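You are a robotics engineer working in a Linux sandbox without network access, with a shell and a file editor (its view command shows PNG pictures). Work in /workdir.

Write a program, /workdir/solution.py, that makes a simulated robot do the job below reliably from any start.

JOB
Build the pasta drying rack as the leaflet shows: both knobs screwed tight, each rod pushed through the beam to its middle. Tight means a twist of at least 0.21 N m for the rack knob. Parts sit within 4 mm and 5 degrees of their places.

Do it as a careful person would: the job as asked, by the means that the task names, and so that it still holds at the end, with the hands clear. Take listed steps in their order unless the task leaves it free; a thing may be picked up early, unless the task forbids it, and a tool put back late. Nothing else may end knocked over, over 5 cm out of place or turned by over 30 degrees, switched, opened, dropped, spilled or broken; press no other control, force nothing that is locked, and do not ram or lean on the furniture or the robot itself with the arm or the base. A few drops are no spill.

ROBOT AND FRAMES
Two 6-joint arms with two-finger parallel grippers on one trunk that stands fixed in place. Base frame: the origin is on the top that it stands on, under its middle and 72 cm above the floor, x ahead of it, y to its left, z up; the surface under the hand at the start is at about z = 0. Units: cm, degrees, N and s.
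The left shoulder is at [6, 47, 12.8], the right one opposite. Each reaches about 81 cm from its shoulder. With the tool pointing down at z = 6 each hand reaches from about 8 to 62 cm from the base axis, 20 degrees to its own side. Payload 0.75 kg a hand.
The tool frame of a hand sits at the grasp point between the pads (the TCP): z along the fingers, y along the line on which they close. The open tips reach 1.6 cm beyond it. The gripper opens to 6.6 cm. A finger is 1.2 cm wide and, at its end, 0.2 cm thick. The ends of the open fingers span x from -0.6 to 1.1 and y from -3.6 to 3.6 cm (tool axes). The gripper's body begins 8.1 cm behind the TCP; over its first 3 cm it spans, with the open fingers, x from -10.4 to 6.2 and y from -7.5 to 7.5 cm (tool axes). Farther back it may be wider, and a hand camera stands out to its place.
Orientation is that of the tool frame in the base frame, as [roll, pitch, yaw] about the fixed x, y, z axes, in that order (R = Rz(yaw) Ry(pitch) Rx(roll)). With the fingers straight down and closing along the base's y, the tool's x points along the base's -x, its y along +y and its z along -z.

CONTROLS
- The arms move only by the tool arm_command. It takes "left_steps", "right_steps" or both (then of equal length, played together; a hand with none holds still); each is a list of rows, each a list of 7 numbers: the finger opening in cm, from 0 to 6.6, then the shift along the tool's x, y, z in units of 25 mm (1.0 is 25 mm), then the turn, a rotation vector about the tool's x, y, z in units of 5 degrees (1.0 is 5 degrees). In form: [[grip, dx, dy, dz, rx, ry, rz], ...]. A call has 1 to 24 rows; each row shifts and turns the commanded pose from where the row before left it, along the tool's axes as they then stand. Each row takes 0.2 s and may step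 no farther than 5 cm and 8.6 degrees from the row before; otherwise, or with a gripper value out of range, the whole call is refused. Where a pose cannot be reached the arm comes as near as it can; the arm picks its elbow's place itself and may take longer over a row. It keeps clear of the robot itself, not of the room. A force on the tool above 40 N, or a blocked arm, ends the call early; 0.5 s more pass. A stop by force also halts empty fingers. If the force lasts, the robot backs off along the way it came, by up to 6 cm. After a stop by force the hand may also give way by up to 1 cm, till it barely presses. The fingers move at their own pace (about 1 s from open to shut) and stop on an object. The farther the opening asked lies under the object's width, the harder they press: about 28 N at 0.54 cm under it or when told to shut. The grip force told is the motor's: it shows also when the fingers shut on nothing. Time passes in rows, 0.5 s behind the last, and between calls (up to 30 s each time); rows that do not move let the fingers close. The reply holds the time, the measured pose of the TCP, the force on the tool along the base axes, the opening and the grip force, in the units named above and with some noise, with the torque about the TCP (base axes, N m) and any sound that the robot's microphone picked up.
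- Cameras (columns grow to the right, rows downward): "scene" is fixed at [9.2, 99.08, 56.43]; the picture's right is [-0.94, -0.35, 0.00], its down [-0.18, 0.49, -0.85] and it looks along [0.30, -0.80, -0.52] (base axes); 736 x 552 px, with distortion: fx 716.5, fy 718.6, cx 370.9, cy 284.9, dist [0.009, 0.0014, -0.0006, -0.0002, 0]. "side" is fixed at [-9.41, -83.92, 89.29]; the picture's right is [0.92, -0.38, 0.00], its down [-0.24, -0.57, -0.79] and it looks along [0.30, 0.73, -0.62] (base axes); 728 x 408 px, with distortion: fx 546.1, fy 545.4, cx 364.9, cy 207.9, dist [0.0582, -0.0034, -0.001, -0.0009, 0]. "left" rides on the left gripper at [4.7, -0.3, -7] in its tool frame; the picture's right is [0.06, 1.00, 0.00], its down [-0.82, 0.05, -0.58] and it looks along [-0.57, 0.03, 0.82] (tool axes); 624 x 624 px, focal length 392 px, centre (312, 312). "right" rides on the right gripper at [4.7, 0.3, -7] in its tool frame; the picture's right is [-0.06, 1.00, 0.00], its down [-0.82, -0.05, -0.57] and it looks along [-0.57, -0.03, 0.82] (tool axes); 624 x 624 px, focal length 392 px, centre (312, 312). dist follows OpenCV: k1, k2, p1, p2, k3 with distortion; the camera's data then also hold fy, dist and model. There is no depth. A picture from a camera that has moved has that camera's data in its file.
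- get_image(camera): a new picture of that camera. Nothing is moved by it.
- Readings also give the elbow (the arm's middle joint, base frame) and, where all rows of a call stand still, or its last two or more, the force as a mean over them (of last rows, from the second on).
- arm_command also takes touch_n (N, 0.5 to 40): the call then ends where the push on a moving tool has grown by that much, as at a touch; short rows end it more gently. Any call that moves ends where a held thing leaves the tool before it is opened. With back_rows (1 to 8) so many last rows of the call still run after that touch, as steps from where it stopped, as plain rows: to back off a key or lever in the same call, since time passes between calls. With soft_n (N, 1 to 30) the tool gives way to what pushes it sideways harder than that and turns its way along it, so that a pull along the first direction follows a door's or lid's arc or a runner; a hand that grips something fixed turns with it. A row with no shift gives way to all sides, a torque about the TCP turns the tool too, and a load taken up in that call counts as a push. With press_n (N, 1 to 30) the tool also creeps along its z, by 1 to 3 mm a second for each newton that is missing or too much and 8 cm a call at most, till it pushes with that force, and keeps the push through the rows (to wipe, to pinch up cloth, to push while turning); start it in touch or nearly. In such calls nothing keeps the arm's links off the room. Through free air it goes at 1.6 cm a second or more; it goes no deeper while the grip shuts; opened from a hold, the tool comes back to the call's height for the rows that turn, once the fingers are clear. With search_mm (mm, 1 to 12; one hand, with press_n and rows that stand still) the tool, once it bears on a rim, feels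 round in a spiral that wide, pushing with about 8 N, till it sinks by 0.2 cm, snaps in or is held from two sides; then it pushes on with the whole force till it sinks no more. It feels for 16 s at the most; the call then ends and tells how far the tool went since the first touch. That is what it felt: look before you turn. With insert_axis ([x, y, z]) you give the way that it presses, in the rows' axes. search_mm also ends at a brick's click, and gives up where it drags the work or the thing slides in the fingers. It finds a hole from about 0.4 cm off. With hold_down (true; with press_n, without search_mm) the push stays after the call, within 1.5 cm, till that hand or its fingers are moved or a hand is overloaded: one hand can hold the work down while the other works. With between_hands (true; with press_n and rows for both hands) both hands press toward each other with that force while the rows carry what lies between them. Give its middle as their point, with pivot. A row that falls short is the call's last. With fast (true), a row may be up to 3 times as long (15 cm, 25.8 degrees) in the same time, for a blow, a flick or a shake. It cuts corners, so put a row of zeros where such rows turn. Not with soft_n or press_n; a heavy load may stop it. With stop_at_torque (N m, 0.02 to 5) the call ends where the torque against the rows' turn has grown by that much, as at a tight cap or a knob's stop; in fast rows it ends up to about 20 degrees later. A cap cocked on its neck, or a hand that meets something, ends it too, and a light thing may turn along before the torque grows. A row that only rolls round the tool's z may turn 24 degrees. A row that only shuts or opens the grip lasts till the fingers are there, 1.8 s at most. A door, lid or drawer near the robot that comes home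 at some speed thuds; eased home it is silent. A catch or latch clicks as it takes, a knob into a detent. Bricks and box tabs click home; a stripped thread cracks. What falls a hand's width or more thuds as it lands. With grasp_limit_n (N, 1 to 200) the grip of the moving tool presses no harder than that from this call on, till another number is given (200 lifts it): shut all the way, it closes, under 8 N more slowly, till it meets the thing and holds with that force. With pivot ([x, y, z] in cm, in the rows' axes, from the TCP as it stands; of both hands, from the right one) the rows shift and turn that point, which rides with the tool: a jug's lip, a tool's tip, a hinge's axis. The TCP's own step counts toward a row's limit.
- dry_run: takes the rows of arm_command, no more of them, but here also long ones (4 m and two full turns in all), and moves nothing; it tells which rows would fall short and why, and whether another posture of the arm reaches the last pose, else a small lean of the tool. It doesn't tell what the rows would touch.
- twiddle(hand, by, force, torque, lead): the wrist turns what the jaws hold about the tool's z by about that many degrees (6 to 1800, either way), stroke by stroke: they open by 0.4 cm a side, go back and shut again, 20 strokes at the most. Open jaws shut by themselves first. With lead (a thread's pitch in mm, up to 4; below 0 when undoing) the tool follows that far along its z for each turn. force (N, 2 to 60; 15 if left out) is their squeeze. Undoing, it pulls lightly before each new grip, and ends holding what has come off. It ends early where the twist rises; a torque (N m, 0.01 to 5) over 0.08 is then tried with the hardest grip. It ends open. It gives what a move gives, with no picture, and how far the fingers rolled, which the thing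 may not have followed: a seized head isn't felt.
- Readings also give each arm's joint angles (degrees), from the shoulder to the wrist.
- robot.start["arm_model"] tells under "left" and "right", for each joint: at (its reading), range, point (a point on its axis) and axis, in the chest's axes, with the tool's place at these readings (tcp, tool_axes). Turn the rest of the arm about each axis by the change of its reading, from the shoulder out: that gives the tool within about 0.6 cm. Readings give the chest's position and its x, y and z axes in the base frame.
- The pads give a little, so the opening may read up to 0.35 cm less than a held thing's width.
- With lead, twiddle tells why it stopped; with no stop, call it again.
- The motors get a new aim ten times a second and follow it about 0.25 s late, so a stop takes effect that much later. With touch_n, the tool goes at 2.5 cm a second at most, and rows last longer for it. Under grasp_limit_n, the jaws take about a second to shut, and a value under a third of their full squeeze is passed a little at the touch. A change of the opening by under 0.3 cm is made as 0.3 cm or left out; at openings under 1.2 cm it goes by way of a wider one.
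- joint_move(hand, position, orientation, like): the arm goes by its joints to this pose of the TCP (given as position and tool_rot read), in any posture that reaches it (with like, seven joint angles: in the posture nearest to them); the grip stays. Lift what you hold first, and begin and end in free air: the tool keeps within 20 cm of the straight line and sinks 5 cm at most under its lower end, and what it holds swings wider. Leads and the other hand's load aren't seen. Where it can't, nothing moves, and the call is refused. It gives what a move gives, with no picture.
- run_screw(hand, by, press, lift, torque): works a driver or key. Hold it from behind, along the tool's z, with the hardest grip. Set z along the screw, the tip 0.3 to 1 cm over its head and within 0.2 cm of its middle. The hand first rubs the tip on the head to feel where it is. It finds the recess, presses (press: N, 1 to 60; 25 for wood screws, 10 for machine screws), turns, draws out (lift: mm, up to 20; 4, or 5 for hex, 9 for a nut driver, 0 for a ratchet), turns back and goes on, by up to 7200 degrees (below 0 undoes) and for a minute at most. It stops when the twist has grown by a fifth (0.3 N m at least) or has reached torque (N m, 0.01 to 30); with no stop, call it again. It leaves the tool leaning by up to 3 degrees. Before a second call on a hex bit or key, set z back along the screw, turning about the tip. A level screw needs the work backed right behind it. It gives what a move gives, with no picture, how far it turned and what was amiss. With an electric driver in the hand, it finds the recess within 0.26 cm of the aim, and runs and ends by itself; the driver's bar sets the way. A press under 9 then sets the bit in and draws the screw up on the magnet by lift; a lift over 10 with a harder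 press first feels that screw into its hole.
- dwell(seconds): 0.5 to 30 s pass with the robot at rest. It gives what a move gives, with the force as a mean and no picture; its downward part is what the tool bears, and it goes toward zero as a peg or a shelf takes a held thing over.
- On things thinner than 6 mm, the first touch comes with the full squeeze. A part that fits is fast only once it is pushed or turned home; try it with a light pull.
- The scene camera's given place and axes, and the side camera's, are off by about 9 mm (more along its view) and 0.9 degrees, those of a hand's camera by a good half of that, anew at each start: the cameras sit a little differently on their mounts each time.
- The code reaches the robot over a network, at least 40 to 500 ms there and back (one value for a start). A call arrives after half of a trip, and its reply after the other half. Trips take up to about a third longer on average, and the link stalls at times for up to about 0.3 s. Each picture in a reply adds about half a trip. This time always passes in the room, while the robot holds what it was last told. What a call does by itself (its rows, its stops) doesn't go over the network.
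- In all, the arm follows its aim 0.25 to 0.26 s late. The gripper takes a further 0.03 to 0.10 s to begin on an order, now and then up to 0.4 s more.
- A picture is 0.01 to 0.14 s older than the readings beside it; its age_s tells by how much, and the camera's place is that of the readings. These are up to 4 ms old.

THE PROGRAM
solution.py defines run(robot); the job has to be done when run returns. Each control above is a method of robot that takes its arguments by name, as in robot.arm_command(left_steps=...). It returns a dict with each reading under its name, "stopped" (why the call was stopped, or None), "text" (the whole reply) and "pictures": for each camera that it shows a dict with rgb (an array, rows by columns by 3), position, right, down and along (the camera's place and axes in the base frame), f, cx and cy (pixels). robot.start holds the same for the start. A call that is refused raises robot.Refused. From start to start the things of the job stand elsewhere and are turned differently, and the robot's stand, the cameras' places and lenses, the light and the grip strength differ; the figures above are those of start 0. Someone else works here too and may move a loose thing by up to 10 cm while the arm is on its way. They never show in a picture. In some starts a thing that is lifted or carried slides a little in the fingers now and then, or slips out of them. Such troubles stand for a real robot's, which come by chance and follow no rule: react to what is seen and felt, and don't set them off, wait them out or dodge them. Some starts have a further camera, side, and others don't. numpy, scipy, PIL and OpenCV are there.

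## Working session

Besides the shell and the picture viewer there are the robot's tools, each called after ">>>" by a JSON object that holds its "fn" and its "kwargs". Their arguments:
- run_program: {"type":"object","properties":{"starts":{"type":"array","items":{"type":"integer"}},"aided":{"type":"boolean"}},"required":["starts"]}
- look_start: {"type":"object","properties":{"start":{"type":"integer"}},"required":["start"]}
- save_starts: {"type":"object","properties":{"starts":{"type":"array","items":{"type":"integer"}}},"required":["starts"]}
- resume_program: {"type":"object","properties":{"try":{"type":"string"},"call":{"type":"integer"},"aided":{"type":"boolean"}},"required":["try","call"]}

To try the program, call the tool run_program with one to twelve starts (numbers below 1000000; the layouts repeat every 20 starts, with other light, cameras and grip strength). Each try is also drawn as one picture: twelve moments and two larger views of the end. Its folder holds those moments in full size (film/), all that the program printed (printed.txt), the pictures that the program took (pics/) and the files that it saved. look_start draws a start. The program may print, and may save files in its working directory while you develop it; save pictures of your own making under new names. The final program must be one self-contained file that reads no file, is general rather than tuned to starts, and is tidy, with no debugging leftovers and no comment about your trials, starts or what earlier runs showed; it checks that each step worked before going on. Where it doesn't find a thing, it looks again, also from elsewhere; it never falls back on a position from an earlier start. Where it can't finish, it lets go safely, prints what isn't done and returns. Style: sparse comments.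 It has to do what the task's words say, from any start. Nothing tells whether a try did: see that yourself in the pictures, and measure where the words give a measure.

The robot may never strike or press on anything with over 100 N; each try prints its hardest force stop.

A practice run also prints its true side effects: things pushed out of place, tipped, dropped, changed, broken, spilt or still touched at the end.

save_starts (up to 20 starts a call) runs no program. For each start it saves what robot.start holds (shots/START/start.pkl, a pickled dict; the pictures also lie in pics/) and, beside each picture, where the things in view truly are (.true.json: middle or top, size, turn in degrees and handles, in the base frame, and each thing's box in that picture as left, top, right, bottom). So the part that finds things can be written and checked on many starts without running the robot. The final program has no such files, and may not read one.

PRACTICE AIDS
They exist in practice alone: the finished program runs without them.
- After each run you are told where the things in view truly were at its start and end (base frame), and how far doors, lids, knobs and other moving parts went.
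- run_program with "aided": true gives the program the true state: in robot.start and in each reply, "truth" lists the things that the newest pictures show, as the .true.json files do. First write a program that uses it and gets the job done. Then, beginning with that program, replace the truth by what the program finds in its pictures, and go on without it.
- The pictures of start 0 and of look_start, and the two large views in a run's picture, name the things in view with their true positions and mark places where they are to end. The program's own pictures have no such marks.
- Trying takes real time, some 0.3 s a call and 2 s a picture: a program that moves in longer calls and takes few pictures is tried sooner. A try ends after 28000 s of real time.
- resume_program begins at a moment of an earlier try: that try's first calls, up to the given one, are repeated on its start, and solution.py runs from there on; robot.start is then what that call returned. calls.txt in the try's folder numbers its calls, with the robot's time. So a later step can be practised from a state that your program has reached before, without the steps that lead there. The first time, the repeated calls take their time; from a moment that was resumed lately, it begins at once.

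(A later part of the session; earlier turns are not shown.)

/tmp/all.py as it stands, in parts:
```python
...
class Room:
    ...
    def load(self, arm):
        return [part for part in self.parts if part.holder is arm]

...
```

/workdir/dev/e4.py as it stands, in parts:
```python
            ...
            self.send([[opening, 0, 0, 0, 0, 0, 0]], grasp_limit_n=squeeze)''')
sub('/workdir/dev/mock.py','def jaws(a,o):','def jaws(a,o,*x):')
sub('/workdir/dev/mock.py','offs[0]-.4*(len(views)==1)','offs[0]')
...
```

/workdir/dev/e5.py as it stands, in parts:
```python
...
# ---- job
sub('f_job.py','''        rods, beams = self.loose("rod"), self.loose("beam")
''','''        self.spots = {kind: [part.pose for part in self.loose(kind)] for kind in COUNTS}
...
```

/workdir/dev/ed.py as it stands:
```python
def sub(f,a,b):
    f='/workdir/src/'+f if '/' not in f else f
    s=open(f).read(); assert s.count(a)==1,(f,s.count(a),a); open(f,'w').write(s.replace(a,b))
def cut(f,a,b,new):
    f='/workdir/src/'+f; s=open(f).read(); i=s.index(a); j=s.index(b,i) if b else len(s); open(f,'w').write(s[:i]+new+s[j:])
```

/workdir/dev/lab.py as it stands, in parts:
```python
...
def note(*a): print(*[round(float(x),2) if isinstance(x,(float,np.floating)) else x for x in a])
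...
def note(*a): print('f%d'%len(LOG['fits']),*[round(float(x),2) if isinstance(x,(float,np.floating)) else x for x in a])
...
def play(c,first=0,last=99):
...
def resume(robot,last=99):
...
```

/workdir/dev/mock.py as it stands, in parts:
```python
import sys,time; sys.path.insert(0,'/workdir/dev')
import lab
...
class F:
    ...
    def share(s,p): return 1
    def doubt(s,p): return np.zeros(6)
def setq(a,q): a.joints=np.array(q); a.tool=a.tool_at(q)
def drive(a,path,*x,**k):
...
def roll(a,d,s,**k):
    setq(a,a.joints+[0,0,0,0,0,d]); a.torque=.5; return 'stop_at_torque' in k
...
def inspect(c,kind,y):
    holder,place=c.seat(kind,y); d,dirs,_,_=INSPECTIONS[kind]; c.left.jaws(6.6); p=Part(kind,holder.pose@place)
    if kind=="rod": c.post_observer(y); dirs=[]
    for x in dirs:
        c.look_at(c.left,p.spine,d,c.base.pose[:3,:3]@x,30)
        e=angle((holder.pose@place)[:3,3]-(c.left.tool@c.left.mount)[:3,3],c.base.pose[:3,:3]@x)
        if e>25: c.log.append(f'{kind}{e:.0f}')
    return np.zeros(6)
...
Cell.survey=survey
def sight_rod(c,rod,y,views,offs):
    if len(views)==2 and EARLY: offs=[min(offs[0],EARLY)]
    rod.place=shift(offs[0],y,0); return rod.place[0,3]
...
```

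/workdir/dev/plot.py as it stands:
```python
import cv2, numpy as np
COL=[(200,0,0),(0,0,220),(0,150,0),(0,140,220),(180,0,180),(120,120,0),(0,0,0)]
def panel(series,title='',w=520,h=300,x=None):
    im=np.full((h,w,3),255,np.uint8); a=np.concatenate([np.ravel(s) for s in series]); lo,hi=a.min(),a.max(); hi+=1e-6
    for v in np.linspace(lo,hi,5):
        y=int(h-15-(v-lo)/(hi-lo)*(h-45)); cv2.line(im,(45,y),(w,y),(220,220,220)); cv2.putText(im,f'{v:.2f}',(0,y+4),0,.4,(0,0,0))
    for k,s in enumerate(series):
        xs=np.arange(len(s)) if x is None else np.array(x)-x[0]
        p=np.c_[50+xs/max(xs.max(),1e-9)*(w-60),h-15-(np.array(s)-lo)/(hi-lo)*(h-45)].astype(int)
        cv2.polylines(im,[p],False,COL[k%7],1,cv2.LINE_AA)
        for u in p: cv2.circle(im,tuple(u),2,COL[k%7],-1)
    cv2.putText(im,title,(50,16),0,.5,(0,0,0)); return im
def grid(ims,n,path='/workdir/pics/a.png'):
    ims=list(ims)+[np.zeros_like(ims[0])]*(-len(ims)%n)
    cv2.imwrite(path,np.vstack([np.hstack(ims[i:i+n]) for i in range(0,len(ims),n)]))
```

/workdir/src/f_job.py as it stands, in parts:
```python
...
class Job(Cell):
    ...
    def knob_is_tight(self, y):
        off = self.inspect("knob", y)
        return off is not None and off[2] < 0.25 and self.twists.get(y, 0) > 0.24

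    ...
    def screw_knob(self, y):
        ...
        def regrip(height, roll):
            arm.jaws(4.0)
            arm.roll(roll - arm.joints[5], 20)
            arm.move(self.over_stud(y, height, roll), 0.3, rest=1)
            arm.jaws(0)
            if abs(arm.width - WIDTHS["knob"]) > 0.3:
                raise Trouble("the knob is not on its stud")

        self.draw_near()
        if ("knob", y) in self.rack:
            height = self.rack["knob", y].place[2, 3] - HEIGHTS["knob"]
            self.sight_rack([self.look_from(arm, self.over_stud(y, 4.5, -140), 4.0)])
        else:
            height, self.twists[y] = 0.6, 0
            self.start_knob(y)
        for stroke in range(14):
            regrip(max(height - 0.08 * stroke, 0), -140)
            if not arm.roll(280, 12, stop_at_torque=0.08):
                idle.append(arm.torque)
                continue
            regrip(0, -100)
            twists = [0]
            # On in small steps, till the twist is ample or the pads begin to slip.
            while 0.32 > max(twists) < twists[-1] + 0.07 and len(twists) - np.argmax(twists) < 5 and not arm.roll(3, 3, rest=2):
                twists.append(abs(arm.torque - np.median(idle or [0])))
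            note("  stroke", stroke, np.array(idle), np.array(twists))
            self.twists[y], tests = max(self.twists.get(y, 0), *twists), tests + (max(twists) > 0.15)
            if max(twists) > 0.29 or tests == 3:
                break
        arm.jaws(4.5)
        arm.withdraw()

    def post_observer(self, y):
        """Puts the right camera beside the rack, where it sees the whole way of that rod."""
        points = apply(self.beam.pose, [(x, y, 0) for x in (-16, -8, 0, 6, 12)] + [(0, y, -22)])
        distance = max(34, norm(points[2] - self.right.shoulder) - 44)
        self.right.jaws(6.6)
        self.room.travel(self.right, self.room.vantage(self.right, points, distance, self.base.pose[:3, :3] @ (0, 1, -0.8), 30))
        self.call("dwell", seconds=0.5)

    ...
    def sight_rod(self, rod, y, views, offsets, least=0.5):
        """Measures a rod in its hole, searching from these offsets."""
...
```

View /workdir/runs/048_start50/film.png

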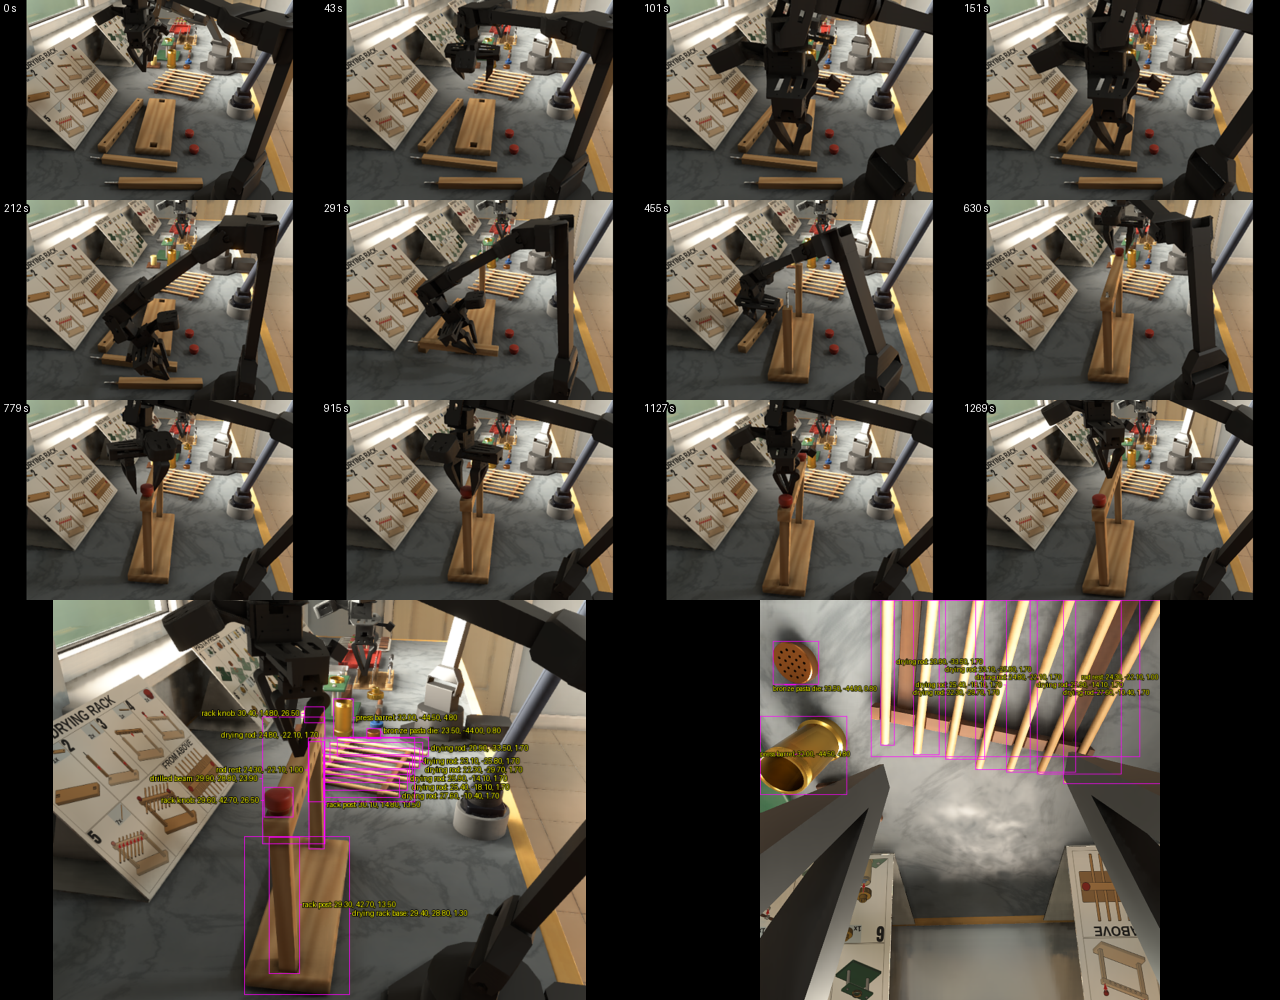

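```bash
cd /workdir; cat > /tmp/e2.py <<'EOF'
import sys; sys.path.insert(0,'/workdir/dev')
from ed import *
F='f_job.py'
sub(F,'''            regrip(max(height - 0.08 * stroke, 0), -140)''','''            regrip(max(height - 0.08 * stroke, 0) - 0.1, -140)''')
cut(F,'''            regrip(0, -100)
''','''            note("  stroke"''','''            regrip(-0.1, -100)
            twists = [0]
            # On in small steps, till the twist is ample or the pads begin to slip.
            while len(twists) < 17 and max(twists) < np.clip(twists[-1] + 0.07, 0.2, 0.32) and not arm.roll(3, 3, rest=2):
                twists.append(abs(arm.torque - np.median(idle or [0])))
''')
sub(F,"tests + (max(twists) > 0.15)","tests + (max(twists) > 0.2)")
sub(F,"self.twists.get(y, 0) > 0.24","self.twists.get(y, 0) > 0.23")
sub('/workdir/dev/mock.py','''    if kind=="rod": c.post_observer(y); dirs=[]
''','')
sub('/workdir/dev/mock.py','''    return np.zeros(6)
Job.inspect''','''    if kind=="rod": c.post_observer(y)
    return np.zeros(6)
Job.inspect''')
sub('/workdir/dev/mock.py','''def sight_rod(c,rod,y,views,offs):''','''def sight_rod(c,rod,y,views,offs,least=0):
    c.tip_error=0''')
EOF
python /tmp/e2.py; (timeout 560 python dev/mock.py 0 1 2 3 4 5 6 7 8 9 > /tmp/m1.txt 2>&1 &) ; timeout 560 python dev/mock.py 10 11 12 13 14 15 16 17 18 19 > /tmp/m2.txt 2>&1; sleep 5; cat /tmp/m1.txt /tmp/m2.txt | cut -c1-300
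```

```text
0 10s slack 1 [45.  3.] s[0. 5. 0.] 4.6 -90 (10, 0)/4 (10, 0)/26 (0, 0)/5 (0, 0)/16 (0, 0)/4 (0, 0)/16 (0, 0)/4 (0, 0)/16 (0, 0)/4 (0, 0)/15 H (0, 0)/3 (0, 0)/13 (0, 0)/4 (0, 0)/12
1 12s slack 2 [52.  5.] (-10, 0)/4 (0, 0)/32 (0, 0)/4 (0, 0)/19 (0, 0)/4 (0, 0)/18 (0, 0)/4 (0, 0)/18 (0, 0)/4 (0, 0)/18 (0, 0)/4 (0, 0)/17 (0, 0)/5 (0, 0)/16
2 12s slack 0 [44.  4.] s[ 0. 16.  0.] 3.4 -90 (0, 0)/5 (0, 0)/31 H (0, 0)/4 (0, 0)/18 (0, 0)/5 (0, 0)/17 H (0, 0)/4 (0, 0)/17 H (0, 0)/4 (0, 0)/16 H (0, 0)/4 (0, 0)/14 (0, 0)/3 (0, 0)/13
3 12s slack 3 [46.  3.] s[ 0.  16.5  0. ] 1.5 -90 (-10, 0)/7 (-10, 0)/34 H (0, 0)/4 (0, 0)/18 (0, 0)/5 (0, 0)/18 H (0, 0)/4 (0, 0)/18 H (0, 0)/4 (0, 0)/16 H (0, 0)/4 (0, 0)/15 (0, 0)/4 (0, 0)/14
4 13s slack 1 [46.  3.] s[ 0. 15.  0.] 2.1 -90 (-20, 0)/7 (-10, 0)/33 H (0, 0)/4 (0, 0)/18 (0, 0)/5 (0, 0)/18 H (0, 0)/4 (0, 0)/17 H (0, 0)/4 (0, 0)/16 H (0, 0)/4 (0, 0)/15 (0, 0)/3 (0, 0)/14
5 14s slack 1 [42.  4.] s[0. 7. 0.] 4.2 -90 (10, 0)/4 (0, 0)/29 (0, 0)/5 (0, 0)/17 (0, 0)/4 (0, 0)/17 (0, 0)/5 (0, 0)/16 H (0, 0)/4 (0, 0)/15 H (0, 0)/3 (0, 0)/13 (0, 0)/3 (0, 0)/12
6 14s slack 2 [44.  4.] s[0. 4. 0.] 3.5 -90 (10, 0)/4 (0, 0)/29 (0, 0)/5 (0, 0)/17 (0, 0)/4 (0, 0)/17 (0, 0)/4 (0, 0)/16 (0, 0)/5 (0, 0)/15 (0, 0)/4 (0, 0)/13 (0, 0)/4 (0, 0)/12
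7 12s slack 1 [42.  3.] s[ 0. 12.  0.] 2.1 -90 (0, 0)/5 (0, 0)/21 (0, 0)/4 (0, 0)/16 (0, 0)/3 (0, 0)/16 (0, 0)/4 (0, 0)/14 H (0, 0)/3 (0, 0)/14 H (0, 0)/3 (0, 0)/13 (0, 0)/4 (0, 0)/12
8 11s slack 1 [45.  4.] s[0.  3.5 0. ] 2.0 -90 (10, 0)/4 (10, 0)/26 (0, 0)/5 (0, 0)/16 (0, 0)/4 (0, 0)/16 (0, 0)/4 (0, 0)/16 (0, 0)/4 (0, 0)/15 (0, 0)/4 (0, 0)/13 (0, 0)/4 (0, 0)/12
9 13s slack 3 [42.  3.] s[ 0.  10.5  0. ] 3.2 -90 (10, 0)/4 (10, 0)/26 H (0, 0)/4 (0, 0)/16 (0, 0)/5 (0, 0)/16 H (0, 0)/4 (0, 0)/16 H (0, 0)/3 (0, 0)/15 H (0, 0)/3 (0, 0)/13 (0, 0)/2 (0, 0)/12
10 18s slack 1 [40.  3.] s[ 0.  10.5  0. ] 2.1 -90 (0, 0)/5 (0, 0)/21 (0, 0)/4 (0, 0)/16 (0, 0)/3 (0, 0)/15 (0, 0)/4 (0, 0)/14 H (0, 0)/3 (0, 0)/14 H (0, 0)/2 (0, 0)/13 H (0, 0)/2 (0, 0)/11
11 14s slack 3 [41.  3.] s[ 0. 13.  0.] 4.3 -90 (10, 0)/4 (10, 0)/23 (0, 0)/4 (0, 0)/16 (0, 0)/4 (0, 0)/16 (0, 0)/4 (0, 0)/15 H (0, 0)/3 (0, 0)/14 H (0, 0)/3 (0, 0)/13 H (0, 0)/2 (0, 0)/12
12 14s slack 1 [41.  5.] s[0. 4. 0.] 2.3 -90 (10, 0)/4 (10, 0)/23 (0, 0)/4 (0, 0)/16 (0, 0)/4 (0, 0)/16 (0, 0)/4 (0, 0)/15 (0, 0)/4 (0, 0)/14 H (0, 0)/3 (0, 0)/13 (0, 0)/3 (0, 0)/11
13 16s slack 0 [41.  3.] s[ 0.  12.5  0. ] 2.6 -90 (10, 0)/5 (-20, 0)/30 H (0, 0)/4 (0, 0)/17 (0, 0)/5 (0, 0)/17 H (0, 0)/4 (0, 0)/16 H (0, 0)/4 (0, 0)/16 H (0, 0)/4 (0, 0)/14 (0, 0)/3 (0, 0)/12
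14 11s slack 1 [47.  5.] s[0.  7.5 0. ] 1.7 -90 (10, 0)/4 (-20, 0)/31 (0, 0)/5 (0, 0)/17 (0, 0)/4 (0, 0)/17 (0, 0)/4 (0, 0)/16 (0, 0)/5 (0, 0)/16 H (0, 0)/4 (0, 0)/14 H (0, 0)/3 (0, 0)/13
15 13s slack 4 [42.  3.] s[0. 7. 0.] 6.9 -90 (0, 0)/5 (0, 0)/21 (0, 0)/4 (0, 0)/15 (0, 0)/3 (0, 0)/15 (0, 0)/4 (0, 0)/14 H (0, 0)/3 (0, 0)/14 H (0, 0)/3 (0, 0)/13 H (0, 0)/3 (0, 0)/11
16 12s slack 3 [46.  3.] s[ 0. 15.  0.] 2.2 -90 (10, 0)/4 (0, 0)/29 H (0, 0)/4 (0, 0)/17 (0, 0)/5 (0, 0)/17 H (0, 0)/4 (0, 0)/16 H (0, 0)/4 (0, 0)/16 H (0, 0)/3 (0, 0)/14 (0, 0)/3 (0, 0)/12
17 12s slack 2 [44.  3.] s[ 0. 11.  0.] 3.6 -90 (10, 0)/4 (0, 0)/26 (0, 0)/5 (0, 0)/17 (0, 0)/4 (0, 0)/16 H (0, 0)/4 (0, 0)/16 H (0, 0)/4 (0, 0)/15 H (0, 0)/3 (0, 0)/13 (0, 0)/3 (0, 0)/12
18 11s slack 0 [48.  5.] (10, 0)/3 (-20, 0)/30 (10, 0)/5 (0, 0)/17 (0, 0)/4 (0, 0)/17 (0, 0)/4 (0, 0)/17 (0, 0)/4 (0, 0)/16 (0, 0)/4 (0, 0)/14 (0, 0)/4 (0, 0)/13
19 16s slack 4 [40.  3.] s[ 0.  13.5  0. ] 4.7 -90 (0, 0)/5 (0, 0)/21 H (0, 0)/3 (0, 0)/16 (0, 0)/4 (0, 0)/15 H (0, 0)/3 (0, 0)/14 H (0, 0)/3 (0, 0)/14 H (0, 0)/2 (0, 0)/13 (0, 0)/3 (0, 0)/11
```

```bash
cd /workdir; cat > solution.py <<'EOF'
import sys,time; sys.path.insert(0,'/workdir/dev')
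from lab import *
def run(robot):
    c,k=resume(robot); c.unpushed=None; c.tip_error=0.1
    play(c,k,k+3)
EOF
```

```text
(no output)
```

>>> {"fn": "resume_program", "kwargs": {"try": "047_start50", "call": 550, "aided": true}}

```text
start 50: the program ran to its end; ended at 1550 s after 347 calls; force stops 0; side effects: none; picture: runs/049_start50/film.png
truly, at the start (base frame, cm): drying rack base middle [30.2, 13.4, 1.3], turned -87.0 degrees; drilled beam middle [42.5, 15.0, 1.4], turned -99.0 degrees; rack post middle [27.0, 41.3, 1.1], turned -82.0 degrees; rack post middle [34.3, 34.4, 1.1], turned -90.0 degrees; drying rod middle [27.6, -10.4, 1.7], turned -104.0 degrees; drying rod middle [25.9, -14.1, 1.7], turned -104.0 degrees; drying rod middle [25.4, -18.1, 1.7], turned -104.0 degrees; drying rod middle [24.8, -22.1, 1.7], turned -104.0 degrees; drying rod middle [23.1, -25.8, 1.7], turned -104.0 degrees; drying rod middle [22.3, -29.7, 1.7], turned -104.0 degrees; drying rod middle [20.9, -33.5, 1.7], turned -104.0 degrees; rack knob middle [18.7, 18.0, 1.2], turned 74.0 degrees; rack knob middle [16.9, 26.0, 1.2], turned -145.0 degrees; rod rest middle [24.3, -22.1, 1.0], turned -104.0 degrees; drying rack leaflet middle [64.9, 10.2, 11.8], turned -91.0 degrees
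truly, at the end (base frame, cm): drying rack base middle [29.5, 24.8, 1.3], turned -87.0 degrees; drilled beam middle [29.4, 24.8, 23.9], turned -87.0 degrees; rack post middle [30.1, 10.9, 13.5], turned -177.0 degrees; rack post middle [28.8, 38.7, 13.5], turned -178.0 degrees; drying rod middle [29.1, 35.6, 23.9], turned -87.0 degrees; drying rod middle [28.9, 32.0, 23.9], turned -87.0 degrees; drying rod middle [29.3, 28.4, 23.9], turned -88.0 degrees; drying rod middle [24.9, -21.6, 1.7], turned -105.0 degrees; drying rod middle [23.2, -25.3, 1.7], turned -105.0 degrees; drying rod middle [22.4, -29.2, 1.7], turned -105.0 degrees; drying rod middle [20.9, -32.9, 1.7], turned -105.0 degrees; rack knob middle [28.8, 38.7, 26.5], turned -101.0 degrees; rack knob middle [30.1, 10.9, 26.5], turned -3.0 degrees; rod rest middle [24.4, -21.5, 1.0], turned -105.0 degrees
```

```bash
cd /workdir; grep -v "  beam \|  rod \|locate\|in hand" runs/049_start50/printed.txt | cut -c1-170 | head -90
```

```text
from /workdir/runs/047_start50/c7.pkl
## rod 1
f0   anchor left True [ 0.21 -0.02  0.23 -0.42  0.3   0.26]
f2   grasp off [ 0.02 -0.14 -0.26  0.49 -0.02  0.33] t 1020.6
f2   rolls 5 (0, 0)
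f2   anchor right True [ 0.02 -0.05  0.49  0.72  0.73  0.05]
f4   both 0.97 0.9 0 [-0.06 -0.01 -0.03 -0.06  0.2  -0.04] [-0.11  0.02  0.04 -0.07  0.12 -0.12]
f6   both 0.98 0.91 0 [-0.04 -0.04 -0.02 -0.1   0.18 -0.04] [-0.05  0.03  0.06  0.02  0.09 -0.08]
f7   step 0.9 0.81 0.03
f8   step 1.8 1.71 0.05
f9   step 3.0 2.87 0.06
f10   step 4.2 4.06 0.06
f11   step 5.4 5.33 0.06
f12   hole [-8.08 -0.05  0.09]
f12   rolls 21 (0, 0)
f13   both 0.94 0.92 0 [ 0.03 -0.04 -0.01 -0.04  0.83 -0.05] [ 0.01  0.04  0.06 -0.01 -0.05 -0.12]
f16   light 0.94 3.4
f20   slide -6.85 -6.85 [ 0.04 -0.09  0.01] 0.06
f24   slide -5.65 -5.61 [ 0.02 -0.07  0.01] 0.07
f28   slide -4.45 -4.54 [ 0.13  0.03 -0.02] 0.07
f32   slide -3.25 -3.27 [ 0.09 -0.06  0.07] 0.09
f36   slide -2.05 -2.27 [ 0.14 -0.04 -0.02] 0.1
f40   slide -0.85 -0.94 [-0.02 -0.05 -0.05] 0.11
f44   slide 0.09 0.43 [-0.04  0.03  0.04] 0.12
f48   slide -0.34 0.37 [-0.03 -0.05  0.1 ] 0.1
f52   slide -0.71 0.38 [-0.04 -0.06  0.12] 0.1
f56   slide -1.09 0.38 [-0.11 -0.02  0.11] 0.11
f60   slide -1.47 0.35 [ 0.15 -0.02  0.12] 0.1
f64   slide -1.82 0.34 [ 0.12 -0.05  0.08] 0.11
f68   slide -2.16 0.32 [ 0.11 -0.05 -0.  ] 0.12
f72   slide -2.48 0.32 [ 0.03 -0.01 -0.03] 0.12
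f72   rolls 32 (0, 0)
f73   both 0.92 0.9 0 [-0.06 -0.02  0.03 -0.1   0.31 -0.03] [-0.15  0.01 -0.01  0.    0.26 -0.1 ]
f76   light 0.91 11.9
f80   slide 0.0 -0.12 [0.05 0.05 0.  ] 0.07
f81   both 1.0 0.89 0 [ 0.08 -0.12 -0.08 -0.1   0.69 -0.04] [-0.02  0.06 -0.03  0.2   0.02  0.27]
f92   inspect rod 10.8 233 0.96 0.06 [-2.41  0.02 -0.02 -0.   -2.49  0.47]
f92   tip error 0.1
rod 1: not right yet
f93   base 0.94 [ 0.05 -0.03 -0.03  0.07  0.27  0.22]
f102   found rod 1.0 [ 26.12 -14.19   1.68]
f102   found rod 0.99 [ 24.99 -22.17   1.67]
f102   found rod 0.98 [ 25.59 -18.2    1.68]
f102   found rod 0.98 [ 23.28 -25.86   1.67]
f102   found rod 0.96 [ 20.99 -33.54   1.68]
f102   found rod 0.95 [ 22.45 -29.78   1.68]
f103   both 1.0 0.93 0 [ 0.07 -0.12 -0.02 -0.04  1.23 -0.01] [ 0.04  0.03 -0.    0.16 -0.03  0.3 ]
f114   inspect rod 10.8 228 0.94 0.05 [-2.36  0.02 -0.05  0.   -3.04  0.38]
f114   tip error 0.1
f114   rolls 30 (0, 0)
f115   both 0.94 0.85 0 [-0.    0.03  0.02 -0.13  0.01  0.01] [-0.09 -0.06 -0.01 -0.08  0.15 -0.06]
f118   light 0.95 3.1
f122   slide -1.32 -1.4 [ 0.11 -0.22 -0.06] 0.07
f126   slide -0.12 -0.34 [ 0.17 -0.27  0.03] 0.09
f130   slide 0.22 0.02 [ 0.15 -0.18  0.03] 0.09
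f131   both 0.96 0.8 0 [ 0.08 -0.23 -0.03  0.    0.97  0.01] [ 0.04  0.25  0.04  0.35 -0.18  0.12]
f142   inspect rod 10.8 209 0.91 0.07 [ 0.18  0.05 -0.01  0.   -0.63  0.61]
f142   tip error 0.2
== checkpoint c8 call 710 t 1245.4
## rod 2
f144   grasp off [-0.07  0.01 -0.26  0.02 -0.15 -0.08] t 1271.4
f144   rolls 4 (0, 0)
f144   anchor left True [ 0.54  0.37  1.49 -1.43  0.81  0.32]
f146   both 0.98 0.94 0 [-0.07  0.06  0.01 -0.04  0.68 -0.02] [-0.12 -0.15 -0.01 -0.19  0.16 -0.2 ]
f148   both 0.97 0.96 0 [-0.09  0.   -0.02 -0.02  0.59 -0.01] [-0.16 -0.09 -0.03 -0.1   0.26 -0.22]
f149   step 0.9 0.27 0.43
f150   step 1.8 1.18 0.45
f151   step 3.0 2.33 0.38
f152   step 4.2 3.64 0.33
f153   step 5.4 4.8 0.3
f154   hole [-8.67 -0.04  0.04]
f154   rolls 12 (0, 0)
f155   both 0.97 0.72 0 [-0.    0.02  0.08 -0.1   0.5  -0.03] [-0.57 -0.26 -0.05 -0.29  0.63 -0.52]
f158   light 0.7 15.0
f162   slide -7.39 -7.15 [ 0.04 -0.02  0.11] -0.23
f166   slide -6.19 -5.96 [ 0.11 -0.01  0.04] -0.32
f170   slide -4.99 -4.83 [0.19 0.07 0.01] -0.4
f174   slide -3.79 -3.53 [0.11 0.05 0.07] -0.44
f178   slide -2.59 -2.43 [0.18 0.01 0.  ] -0.44
f182   slide -1.39 -1.34 [ 0.19 -0.01  0.04] -0.33
f186   slide -0.19 0.07 [ 0.19 -0.    0.13] -0.36
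f187   both 1.0 0.91 0 [ 0.18 -0.18  0.03  0.06  0.76 -0.04] [-0.05  0.15  0.06  0.3   0.    0.15]
f198   inspect rod 7.2 227 0.95 0.05 [-0.26  0.03 -0.04  0.   -0.2   0.49]
f198   tip error -0.0
rod 2: not right yet
f199   base 0.93 [ 0.09 -0.03  0.02  0.04  0.31  0.07]
f206   found rod 0.99 [ 22.48 -29.51   1.69]
f206   found rod 0.99 [ 25.   -21.91   1.68]
f206   found rod 0.99 [ 21.02 -33.24   1.7 ]
f206   found rod 0.97 [ 25.61 -17.95   1.71]
```

```bash
cd /workdir; cat dev/f.py; grep "  rod " runs/049_start50/printed.txt | sed -n 6,17p | cut -c1-150; python dev/f.py 049_start50 3 0.8 39 43 47 55 71 75:0
```

```text
# usage: f.py RUN NCOLS SCALE fit[:view] | vN ...
import sys; sys.path.insert(0,'/workdir/dev')
from lab import *
from plot import grid
run=sorted(glob.glob('/workdir/runs/'+sys.argv[1]+'*'),key=len)[0]; D=pickle.load(open(run+'/views.pkl','rb')); F=pickle.load(open(run+'/fits.pkl','rb')); ims=[]; sc=float(sys.argv[3])
for a in sys.argv[4:]:
    if a[0]=='v': items=[(int(a[1:]),[])]
    else:
        n,_,k=a.partition(':'); items=F[int(n)-1]; items=[items[int(k)]] if k else items
    for i,ps in items:
        v=revive(D[i]); parts=[Part(k,v.pose@M) for k,M,_ in ps]
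        im=marked(v,[p for p,x in zip(parts,ps) if x[2]],parts)
        im=cv2.resize(im,None,fx=sc,fy=sc,interpolation=cv2.INTER_AREA); cv2.putText(im,'%s v%d c%d %s'%(a,i,D[i]['call'],D[i]['arm']),(4,14),0,.5,(255,255,0),1,cv2.LINE_AA); ims.append(im)
grid(ims,int(sys.argv[2]))
f36   rod 0.85 107 0.1 [-2.37 -0.06 -0.08  0.   -0.53  0.44]
f40   rod 0.83 104 0.11 [-1.04 -0.06 -0.08 -0.   -0.28  0.22]
f44   rod 0.85 105 0.12 [ 0.33 -0.05 -0.08  0.   -0.4   0.27]
f48   rod 0.86 107 0.12 [ 0.27 -0.07 -0.09 -0.   -0.73  0.31]
f52   rod 0.82 103 0.12 [ 0.28 -0.07 -0.09 -0.   -0.8   0.48]
f56   rod 0.82 102 0.13 [ 0.28 -0.07 -0.1  -0.   -0.74  0.46]
f60   rod 0.91 114 0.1 [ 0.25 -0.08 -0.1  -0.   -0.85  0.38]
f64   rod 0.85 102 0.12 [ 0.24 -0.07 -0.11 -0.   -0.72  0.46]
f68   rod 0.82 102 0.12 [ 0.22 -0.08 -0.11 -0.   -0.53  0.32]
f72   rod 0.82 100 0.13 [ 0.22 -0.08 -0.11 -0.   -0.27  0.2 ]
f76   rod 0.78 169 0.08 [-0.2   0.05  0.    0.   -2.6   0.46]
f80   rod 0.77 95 0.12 [-0.22  0.    0.   -0.   -1.06  0.69]
```

View /workdir/pics/a.png

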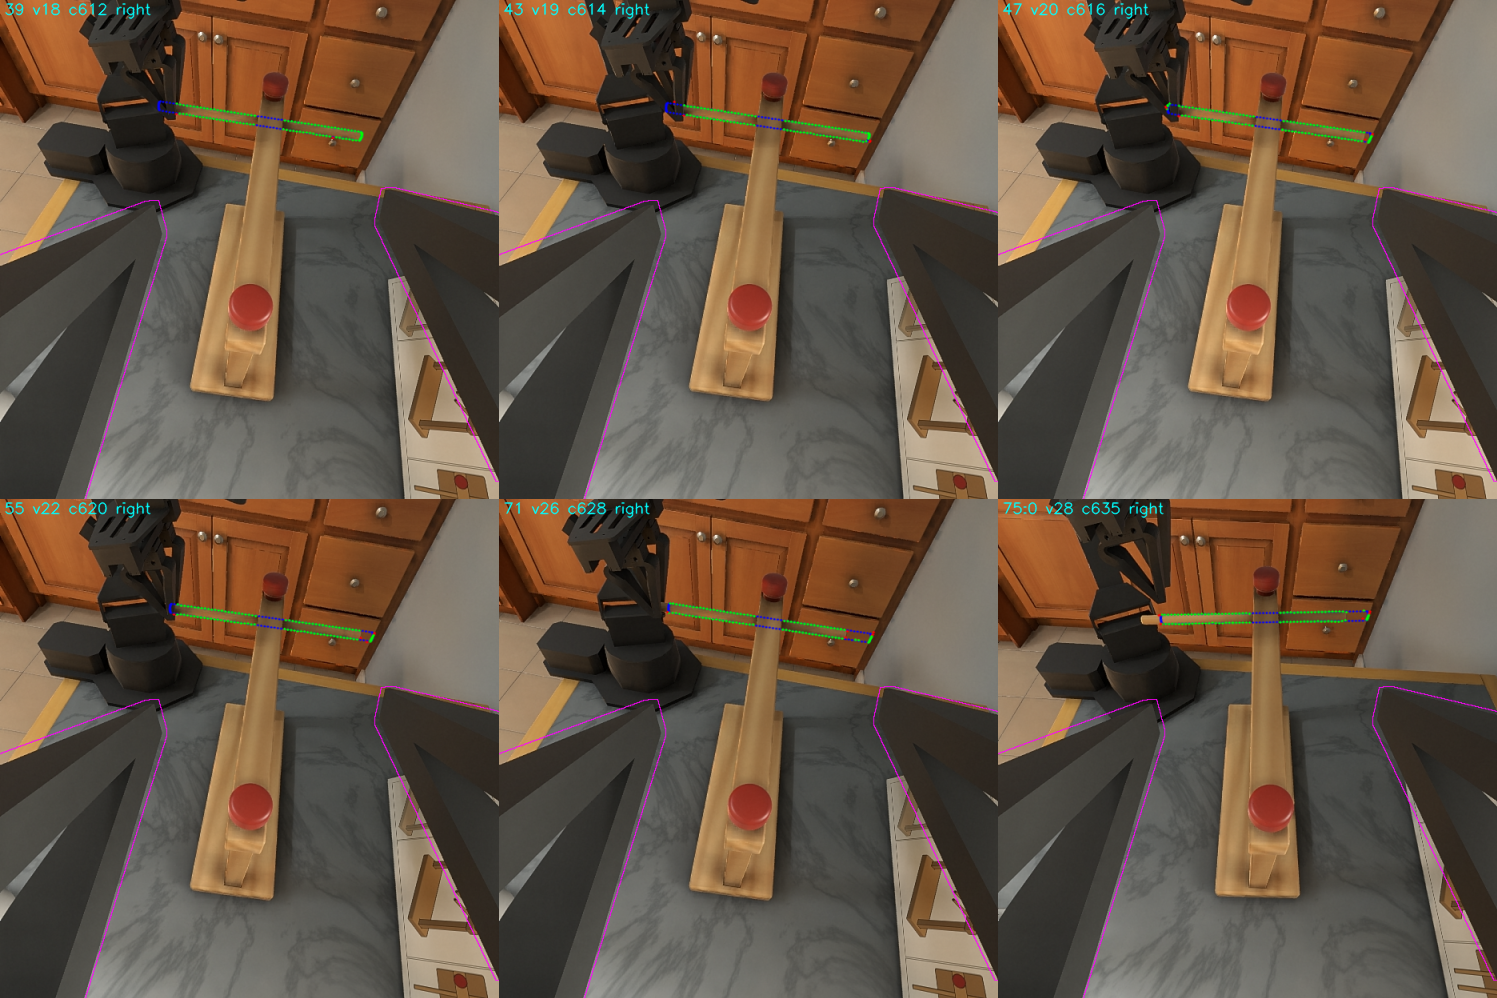

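```bash
cd /workdir; cat > dev/t40.py <<'EOF'
import re,glob,sys,numpy as np
np.set_printoptions(suppress=True,linewidth=160,precision=2)
def nums(s): return [float(x) for x in re.findall(r'-?\d+\.?\d*(?:e-?\d+)?',s)]
A=[]
for d in sorted(sum([glob.glob(f'/workdir/runs/{r}_start*') for r in sys.argv[1:]],[])):
    L=open(d+'/printed.txt').read().split('## the last')[0].split('\n'); last=None; B=[]
    for l in L:
        if '  both' in l: b0=nums(l.split('both')[1])[3:9]; first=None
        if '  beam ' in l and 'off' not in l: b=nums(l.split('beam')[1])[2:]
        if '  slide' in l and not l.split('slide')[1].strip().startswith('['):
            n=nums(l.split('slide')[1]); first=first or n; last=[n[0],n[1],n[2],b[0]-b0[0],first[0]]
        if 'inspect rod' in l and last:
            t=nums(l.split('[')[-1])[0]; B.append(last+[t]); last=None
    B=np.array(B); A+=list(B)
    est=B[:,0]-B[:,2]-B[:,3]
    print(d[-7:],'insp-side',B[:,5]-B[:,1],'insp-dead',B[:,5]-est)
A=np.array(A); k=(np.abs(A[:,3])<.3)&(np.abs(A[:,5])<1); A=A[k]
for name,e in dict(side=A[:,1],aim=A[:,0],aim_h=A[:,0]-A[:,2],aim_hp=A[:,0]+A[:,2],aim_h_g=A[:,0]-A[:,2]-A[:,3],aim_g=A[:,0]-A[:,3]).items():
    r=A[:,5]-e; print(name,len(r),'%.3f %.3f'%(r.mean(),r.std()),np.percentile(r,[2,10,50,90,98]))
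EOF
python dev/t40.py 047 046 045
```

```text
Traceback (most recent call last):
  File "/workdir/dev/t40.py", line 15, in <module>
    est=B[:,0]-B[:,2]-B[:,3]
        ~^^^^^
IndexError: too many indices for array: array is 1-dimensional, but 2 were indexed
```

```bash
cd /workdir; sed -i 's/^    B=np.array(B); A+=list(B)/    if not B: continue\n    B=np.array(B); A+=list(B)/' dev/t40.py; python dev/t40.py 047 046 045
```

```text
start29 insp-side [0.09 0.04 0.08 0.   0.04 0.06 0.09] insp-dead [-0.02 -0.18  0.07 -0.82 -0.08  0.07  0.13]
start40 insp-side [0.03 0.24 0.13 0.16 0.11 0.17 0.01 0.12] insp-dead [-0.19  0.03  0.13  0.04  0.06 -0.06  0.06 -0.01]
start41 insp-side [0.18 0.09 0.18 0.12 0.16 0.15 0.03] insp-dead [ 0.18  0.06 -0.06  0.1   0.24 -0.13 -0.06]
start42 insp-side [0.17 0.28 0.37 0.13 0.15 0.4  0.25 0.2  0.29 0.09] insp-dead [-0.33  0.26 -0.05 -0.1  -0.69 -0.01 -0.04  0.05 -0.21  0.01]
start43 insp-side [0.17 0.17 0.21 0.24 0.16 0.12 0.36 0.21 0.2  1.25 0.09] insp-dead [ 0.13  0.23  0.07  0.31  0.    0.19  0.1  -0.12  0.1   1.3  -0.11]
start44 insp-side [ 0.06  0.1   0.02  0.07  0.05 -0.04  0.62] insp-dead [ 0.01  0.01 -0.07 -0.2   0.12  0.18  0.62]
start45 insp-side [ 0.01  0.07 -0.02  0.    0.02 -0.1  -0.02] insp-dead [ 0.01 -0.36 -1.34 -0.07  0.23 -0.04 -0.09]
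start46 insp-side [ 0.06  0.01  0.06  0.03 -0.11  0.05 -0.13] insp-dead [ 0.04 -0.23  0.25  0.12  0.17  0.31  0.14]
start47 insp-side [ 0.06  0.13 -0.01 -0.05  0.05  0.   -0.02] insp-dead [-0.22  0.14 -0.19 -0.41  0.02 -0.09 -0.03]
start48 insp-side [0.08 0.26 0.01 0.04 0.17 0.17 0.06] insp-dead [-0.    0.09 -0.23 -0.29 -0.13 -0.04 -0.12]
start50 insp-side [0.16 0.15 0.16 0.08 0.01 0.15 0.07] insp-dead [ 0.07 -0.42 -0.39 -0.47 -0.24 -0.05  0.18]
start51 insp-side [ 0.16  0.13  0.05  0.03  0.1   0.09  0.   -0.04] insp-dead [ 0.1   0.02  0.11  0.13  0.06 -0.75 -0.03  0.22]
start52 insp-side [-0.05  0.06  0.09  0.06 -2.16  1.71  0.   -0.08 -0.02] insp-dead [ 0.1   0.03 -0.58  0.05 -0.36  1.13 -0.1   0.25 -0.11]
side 94 0.093 0.110 [-0.1  -0.02  0.08  0.21  0.36]
aim 94 -0.091 0.250 [-0.6  -0.35 -0.07  0.15  0.28]
aim_h 94 -0.088 0.232 [-0.64 -0.32 -0.06  0.1   0.2 ]
aim_hp 94 -0.094 0.304 [-0.7  -0.43 -0.07  0.25  0.38]
aim_h_g 94 -0.038 0.257 [-0.76 -0.32  0.01  0.21  0.31]
aim_g 94 -0.041 0.279 [-0.7  -0.36 -0.02  0.27  0.35]
```

```bash
cd /workdir; grep "^f15[4-9]\|^f16[0-2]" runs/049_start50/printed.txt | cut -c1-170; grep -A40 "rod 2: not" runs/049_start50/printed.txt | grep -v "found\|  beam \|  rod " | cut -c1-150 | head -14;  grep -A100 "## rod 3" runs/049_start50/printed.txt | grep -v "found\|  beam \|  rod \|locate\|in hand" | cut -c1-150 | head -40; python dev/f.py 049_start50 2 1 155 198 ; python - <<'EOF'
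import pickle
V=pickle.load(open('/workdir/runs/049_start50/views.pkl','rb'))
for i,d in enumerate(V):
    if 730<d['call']<810: print(i,d['call'],[(t['name'].split()[-1],t['centre']) for t in d['truth'] or [] if t['centre'][2]>20 and 'knob' not in t['name'] or 'base' in t['name']])
EOF
```

```text
f154   hole [-8.67 -0.04  0.04]
f154   rolls 12 (0, 0)
f155   both 0.97 0.72 0 [-0.    0.02  0.08 -0.1   0.5  -0.03] [-0.57 -0.26 -0.05 -0.29  0.63 -0.52]
f158   rod 0.92 196 0.06 [-8.59  0.13 -0.42  0.   -2.8  -0.81]
f158   light 0.7 15.0
f159   beam 0.93 111 [-0.23 -0.    0.09 -0.11  0.13  0.06]
f162   rod 0.89 109 0.07 [-7.34 -0.16  0.07  0.    0.6   1.1 ]
f162   slide -7.39 -7.15 [ 0.04 -0.02  0.11] -0.23
rod 2: not right yet
f199   base 0.93 [ 0.09 -0.03  0.02  0.04  0.31  0.07]
f207   both 1.0 0.93 0 [ 0.12 -0.21 -0.08 -0.02  1.41  0.  ] [0.   0.22 0.03 0.4  0.   0.1 ]
f218   inspect rod 7.2 236 0.96 0.05 [-0.22  0.05 -0.01  0.   -0.91  0.5 ]
f218   tip error -0.0
== checkpoint c9 call 820 t 1434.2
## rod 3
f219   locate rod 0.98 128 [ 0.14 -0.03 -0.   -0.    0.    0.21] 0.06
f220   locate rod 0.95 109 [-0.07 -0.05  0.    0.    0.01 -0.07] 0.12
f220   grasp off [ 0.02 -0.06  0.04 -0.29  0.09  0.05] t 1459.3
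f220   rolls 3 (0, 0)
f220   anchor left True [ 0.62  0.84  1.65 -1.7   0.85  0.12]
f221   in hand rod 0.99 90 [ 0.18  0.03  0.07 -0.02  0.91  0.1 ]
f222   both 0.97 0.88 0 [-0.05  0.06 -0.02 -0.03  0.61 -0.01] [-0.26 -0.02  0.   -0.04  0.39 -0.32]
## rod 3
f220   grasp off [ 0.02 -0.06  0.04 -0.29  0.09  0.05] t 1459.3
f220   rolls 3 (0, 0)
f220   anchor left True [ 0.62  0.84  1.65 -1.7   0.85  0.12]
f222   both 0.97 0.88 0 [-0.05  0.06 -0.02 -0.03  0.61 -0.01] [-0.26 -0.02  0.   -0.04  0.39 -0.32]
f224   both 0.95 0.88 0 [-0.06  0.03  0.   -0.03  0.51 -0.03] [-0.3  -0.03  0.07 -0.04  0.41 -0.28]
f225   step 0.9 0.73 0.05
f226   step 1.8 1.65 -0.0
f227   step 3.0 3.11 -0.07
f228   step 4.2 4.23 -0.09
f229   step 5.4 5.39 -0.05
f230   hole [-8.06  0.23 -0.24]
f230   rolls 16 (0, 0)
f231   both 0.95 0.88 0 [-0.11  0.01  0.07 -0.07  1.02 -0.03] [-0.27 -0.06  0.03 -0.09  0.38 -0.27]
f234   light 0.95 3.8
f238   slide -6.35 -6.81 [-0.11  0.01  0.13] -0.02
f242   slide -5.15 -5.58 [-0.16  0.13  0.1 ] -0.01
f246   slide -3.95 -4.4 [-0.1   0.11  0.12] -0.01
f250   slide -2.75 -3.14 [-0.11  0.24  0.16] -0.0
f254   slide -1.55 -1.91 [-0.11  0.22  0.13] 0.0
f258   slide -0.35 -0.88 [-0.02  0.16  0.09] 0.01
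f262   slide 0.53 0.06 [-0.03  0.2   0.15] 0.01
f263   both 0.97 0.89 0 [ 0.07 -0.18 -0.23  0.15  0.74  0.03] [ 0.12  0.3   0.18  0.44 -0.16  0.08]
f274   inspect rod 3.6 245 0.99 0.04 [ 0.    0.03  0.01  0.   -0.5  -0.54]
f274   tip error -0.03
== checkpoint c10 call 897 t 1549.9
ALL DONE
real 690 cpu 24 t 1549.9 


                                                                                                                                                      
49 732 [('base', [29.5, 24.8, 1.3]), ('beam', [29.5, 24.8, 23.9]), ('rod', [29.1, 35.6, 23.9]), ('rod', [12.9, 30.8, 23.3])]
50 733 [('base', [29.5, 24.8, 1.3]), ('beam', [29.5, 24.8, 23.9]), ('rod', [29.1, 35.6, 23.9]), ('rod', [12.9, 30.8, 23.3])]
51 735 [('base', [29.5, 24.8, 1.3]), ('beam', [29.5, 24.8, 23.9]), ('rod', [29.1, 35.6, 23.9]), ('rod', [15.0, 31.3, 23.4])]
52 736 [('base', [29.5, 24.8, 1.3]), ('beam', [29.5, 24.8, 23.9]), ('rod', [29.1, 35.6, 23.9]), ('rod', [15.0, 31.3, 23.4])]
53 745 [('base', [29.5, 24.8, 1.3]), ('beam', [29.9, 24.8, 23.9]), ('rod', [29.6, 35.6, 23.9]), ('rod', [16.4, 31.3, 23.9])]
54 747 [('base', [29.5, 24.8, 1.3]), ('beam', [29.9, 24.8, 23.9]), ('rod', [29.6, 35.6, 23.9]), ('rod', [17.3, 31.4, 24.0])]
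55 749 [('base', [29.5, 24.8, 1.3]), ('beam', [29.8, 24.8, 23.9]), ('rod', [29.5, 35.6, 23.9]), ('rod', [18.4, 31.5, 24.0])]
56 751 [('base', [29.5, 24.8, 1.3]), ('beam', [29.8, 24.8, 23.9]), ('rod', [29.4, 35.6, 23.9]), ('rod', [19.7, 31.5, 24.0])]
57 753 [('base', [29.5, 24.8, 1.3]), ('beam', [29.8, 24.8, 23.9]), ('rod', [29.4, 35.6, 23.9]), ('rod', [20.9, 31.5, 24.1])]
58 759 [('base', [29.5, 24.8, 1.3]), ('beam', [29.7, 24.8, 23.9]), ('rod', [29.4, 35.6, 23.9]), ('rod', [20.8, 31.7, 23.7])]
59 760 [('base', [29.5, 24.8, 1.3]), ('beam', [29.7, 24.8, 23.9]), ('rod', [29.4, 35.6, 23.9]), ('rod', [20.8, 31.7, 23.7])]
60 767 [('base', [29.5, 24.8, 1.3]), ('beam', [29.6, 24.8, 23.9]), ('rod', [29.3, 35.6, 23.9]), ('rod', [22.0, 31.6, 24.0])]
61 769 [('base', [29.5, 24.8, 1.3]), ('beam', [29.6, 24.8, 23.9]), ('rod', [29.2, 35.6, 23.9]), ('rod', [23.1, 31.7, 24.0])]
62 771 [('base', [29.5, 24.8, 1.3]), ('beam', [29.5, 24.8, 23.9]), ('rod', [29.1, 35.6, 23.9]), ('rod', [24.2, 31.8, 24.0])]
63 773 [('base', [29.5, 24.8, 1.3]), ('beam', [29.5, 24.8, 23.9]), ('rod', [29.1, 35.6, 23.9]), ('rod', [25.5, 31.8, 24.0])]
64 775 [('base', [29.5, 24.8, 1.3]), ('beam', [29.5, 24.8, 23.9]), ('rod', [29.1, 35.6, 23.9]), ('rod', [26.6, 31.8, 24.0])]
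65 777 [('base', [29.5, 24.8, 1.3]), ('beam', [29.6, 24.8, 23.9]), ('rod', [29.2, 35.6, 23.9]), ('rod', [27.8, 31.9, 24.0])]
66 779 [('base', [29.5, 24.8, 1.3]), ('beam', [29.6, 24.8, 23.9]), ('rod', [29.2, 35.6, 23.9]), ('rod', [29.0, 32.0, 23.9])]
67 785 [('base', [29.5, 24.8, 1.3]), ('beam', [29.5, 24.8, 23.9]), ('rod', [29.2, 35.6, 23.9]), ('rod', [29.0, 32.0, 23.9])]
68 788 [('base', [29.5, 24.8, 1.3]), ('beam', [29.5, 24.8, 23.9]), ('rod', [29.2, 35.6, 23.9]), ('rod', [29.0, 32.0, 23.9])]
69 794 [('base', [29.5, 24.8, 1.3]), ('beam', [29.5, 24.8, 23.9]), ('rod', [29.2, 35.6, 23.9]), ('rod', [29.0, 32.0, 23.9])]
70 797 [('base', [29.5, 24.8, 1.3]), ('beam', [29.5, 24.8, 23.9]), ('rod', [29.2, 35.6, 23.9]), ('rod', [29.0, 32.0, 23.9])]
71 800 [('base', [29.5, 24.8, 1.3]), ('beam', [29.5, 24.8, 23.9]), ('rod', [29.2, 35.6, 23.9]), ('rod', [29.0, 32.0, 23.9])]
72 803 [('base', [29.5, 24.8, 1.3]), ('beam', [29.5, 24.8, 23.9]), ('rod', [29.2, 35.6, 23.9]), ('rod', [29.0, 32.0, 23.9])]
73 808 [('base', [29.5, 24.8, 1.3]), ('beam', [29.5, 24.8, 23.9]), ('rod', [29.2, 35.6, 23.9]), ('rod', [29.0, 32.0, 23.9])]
```

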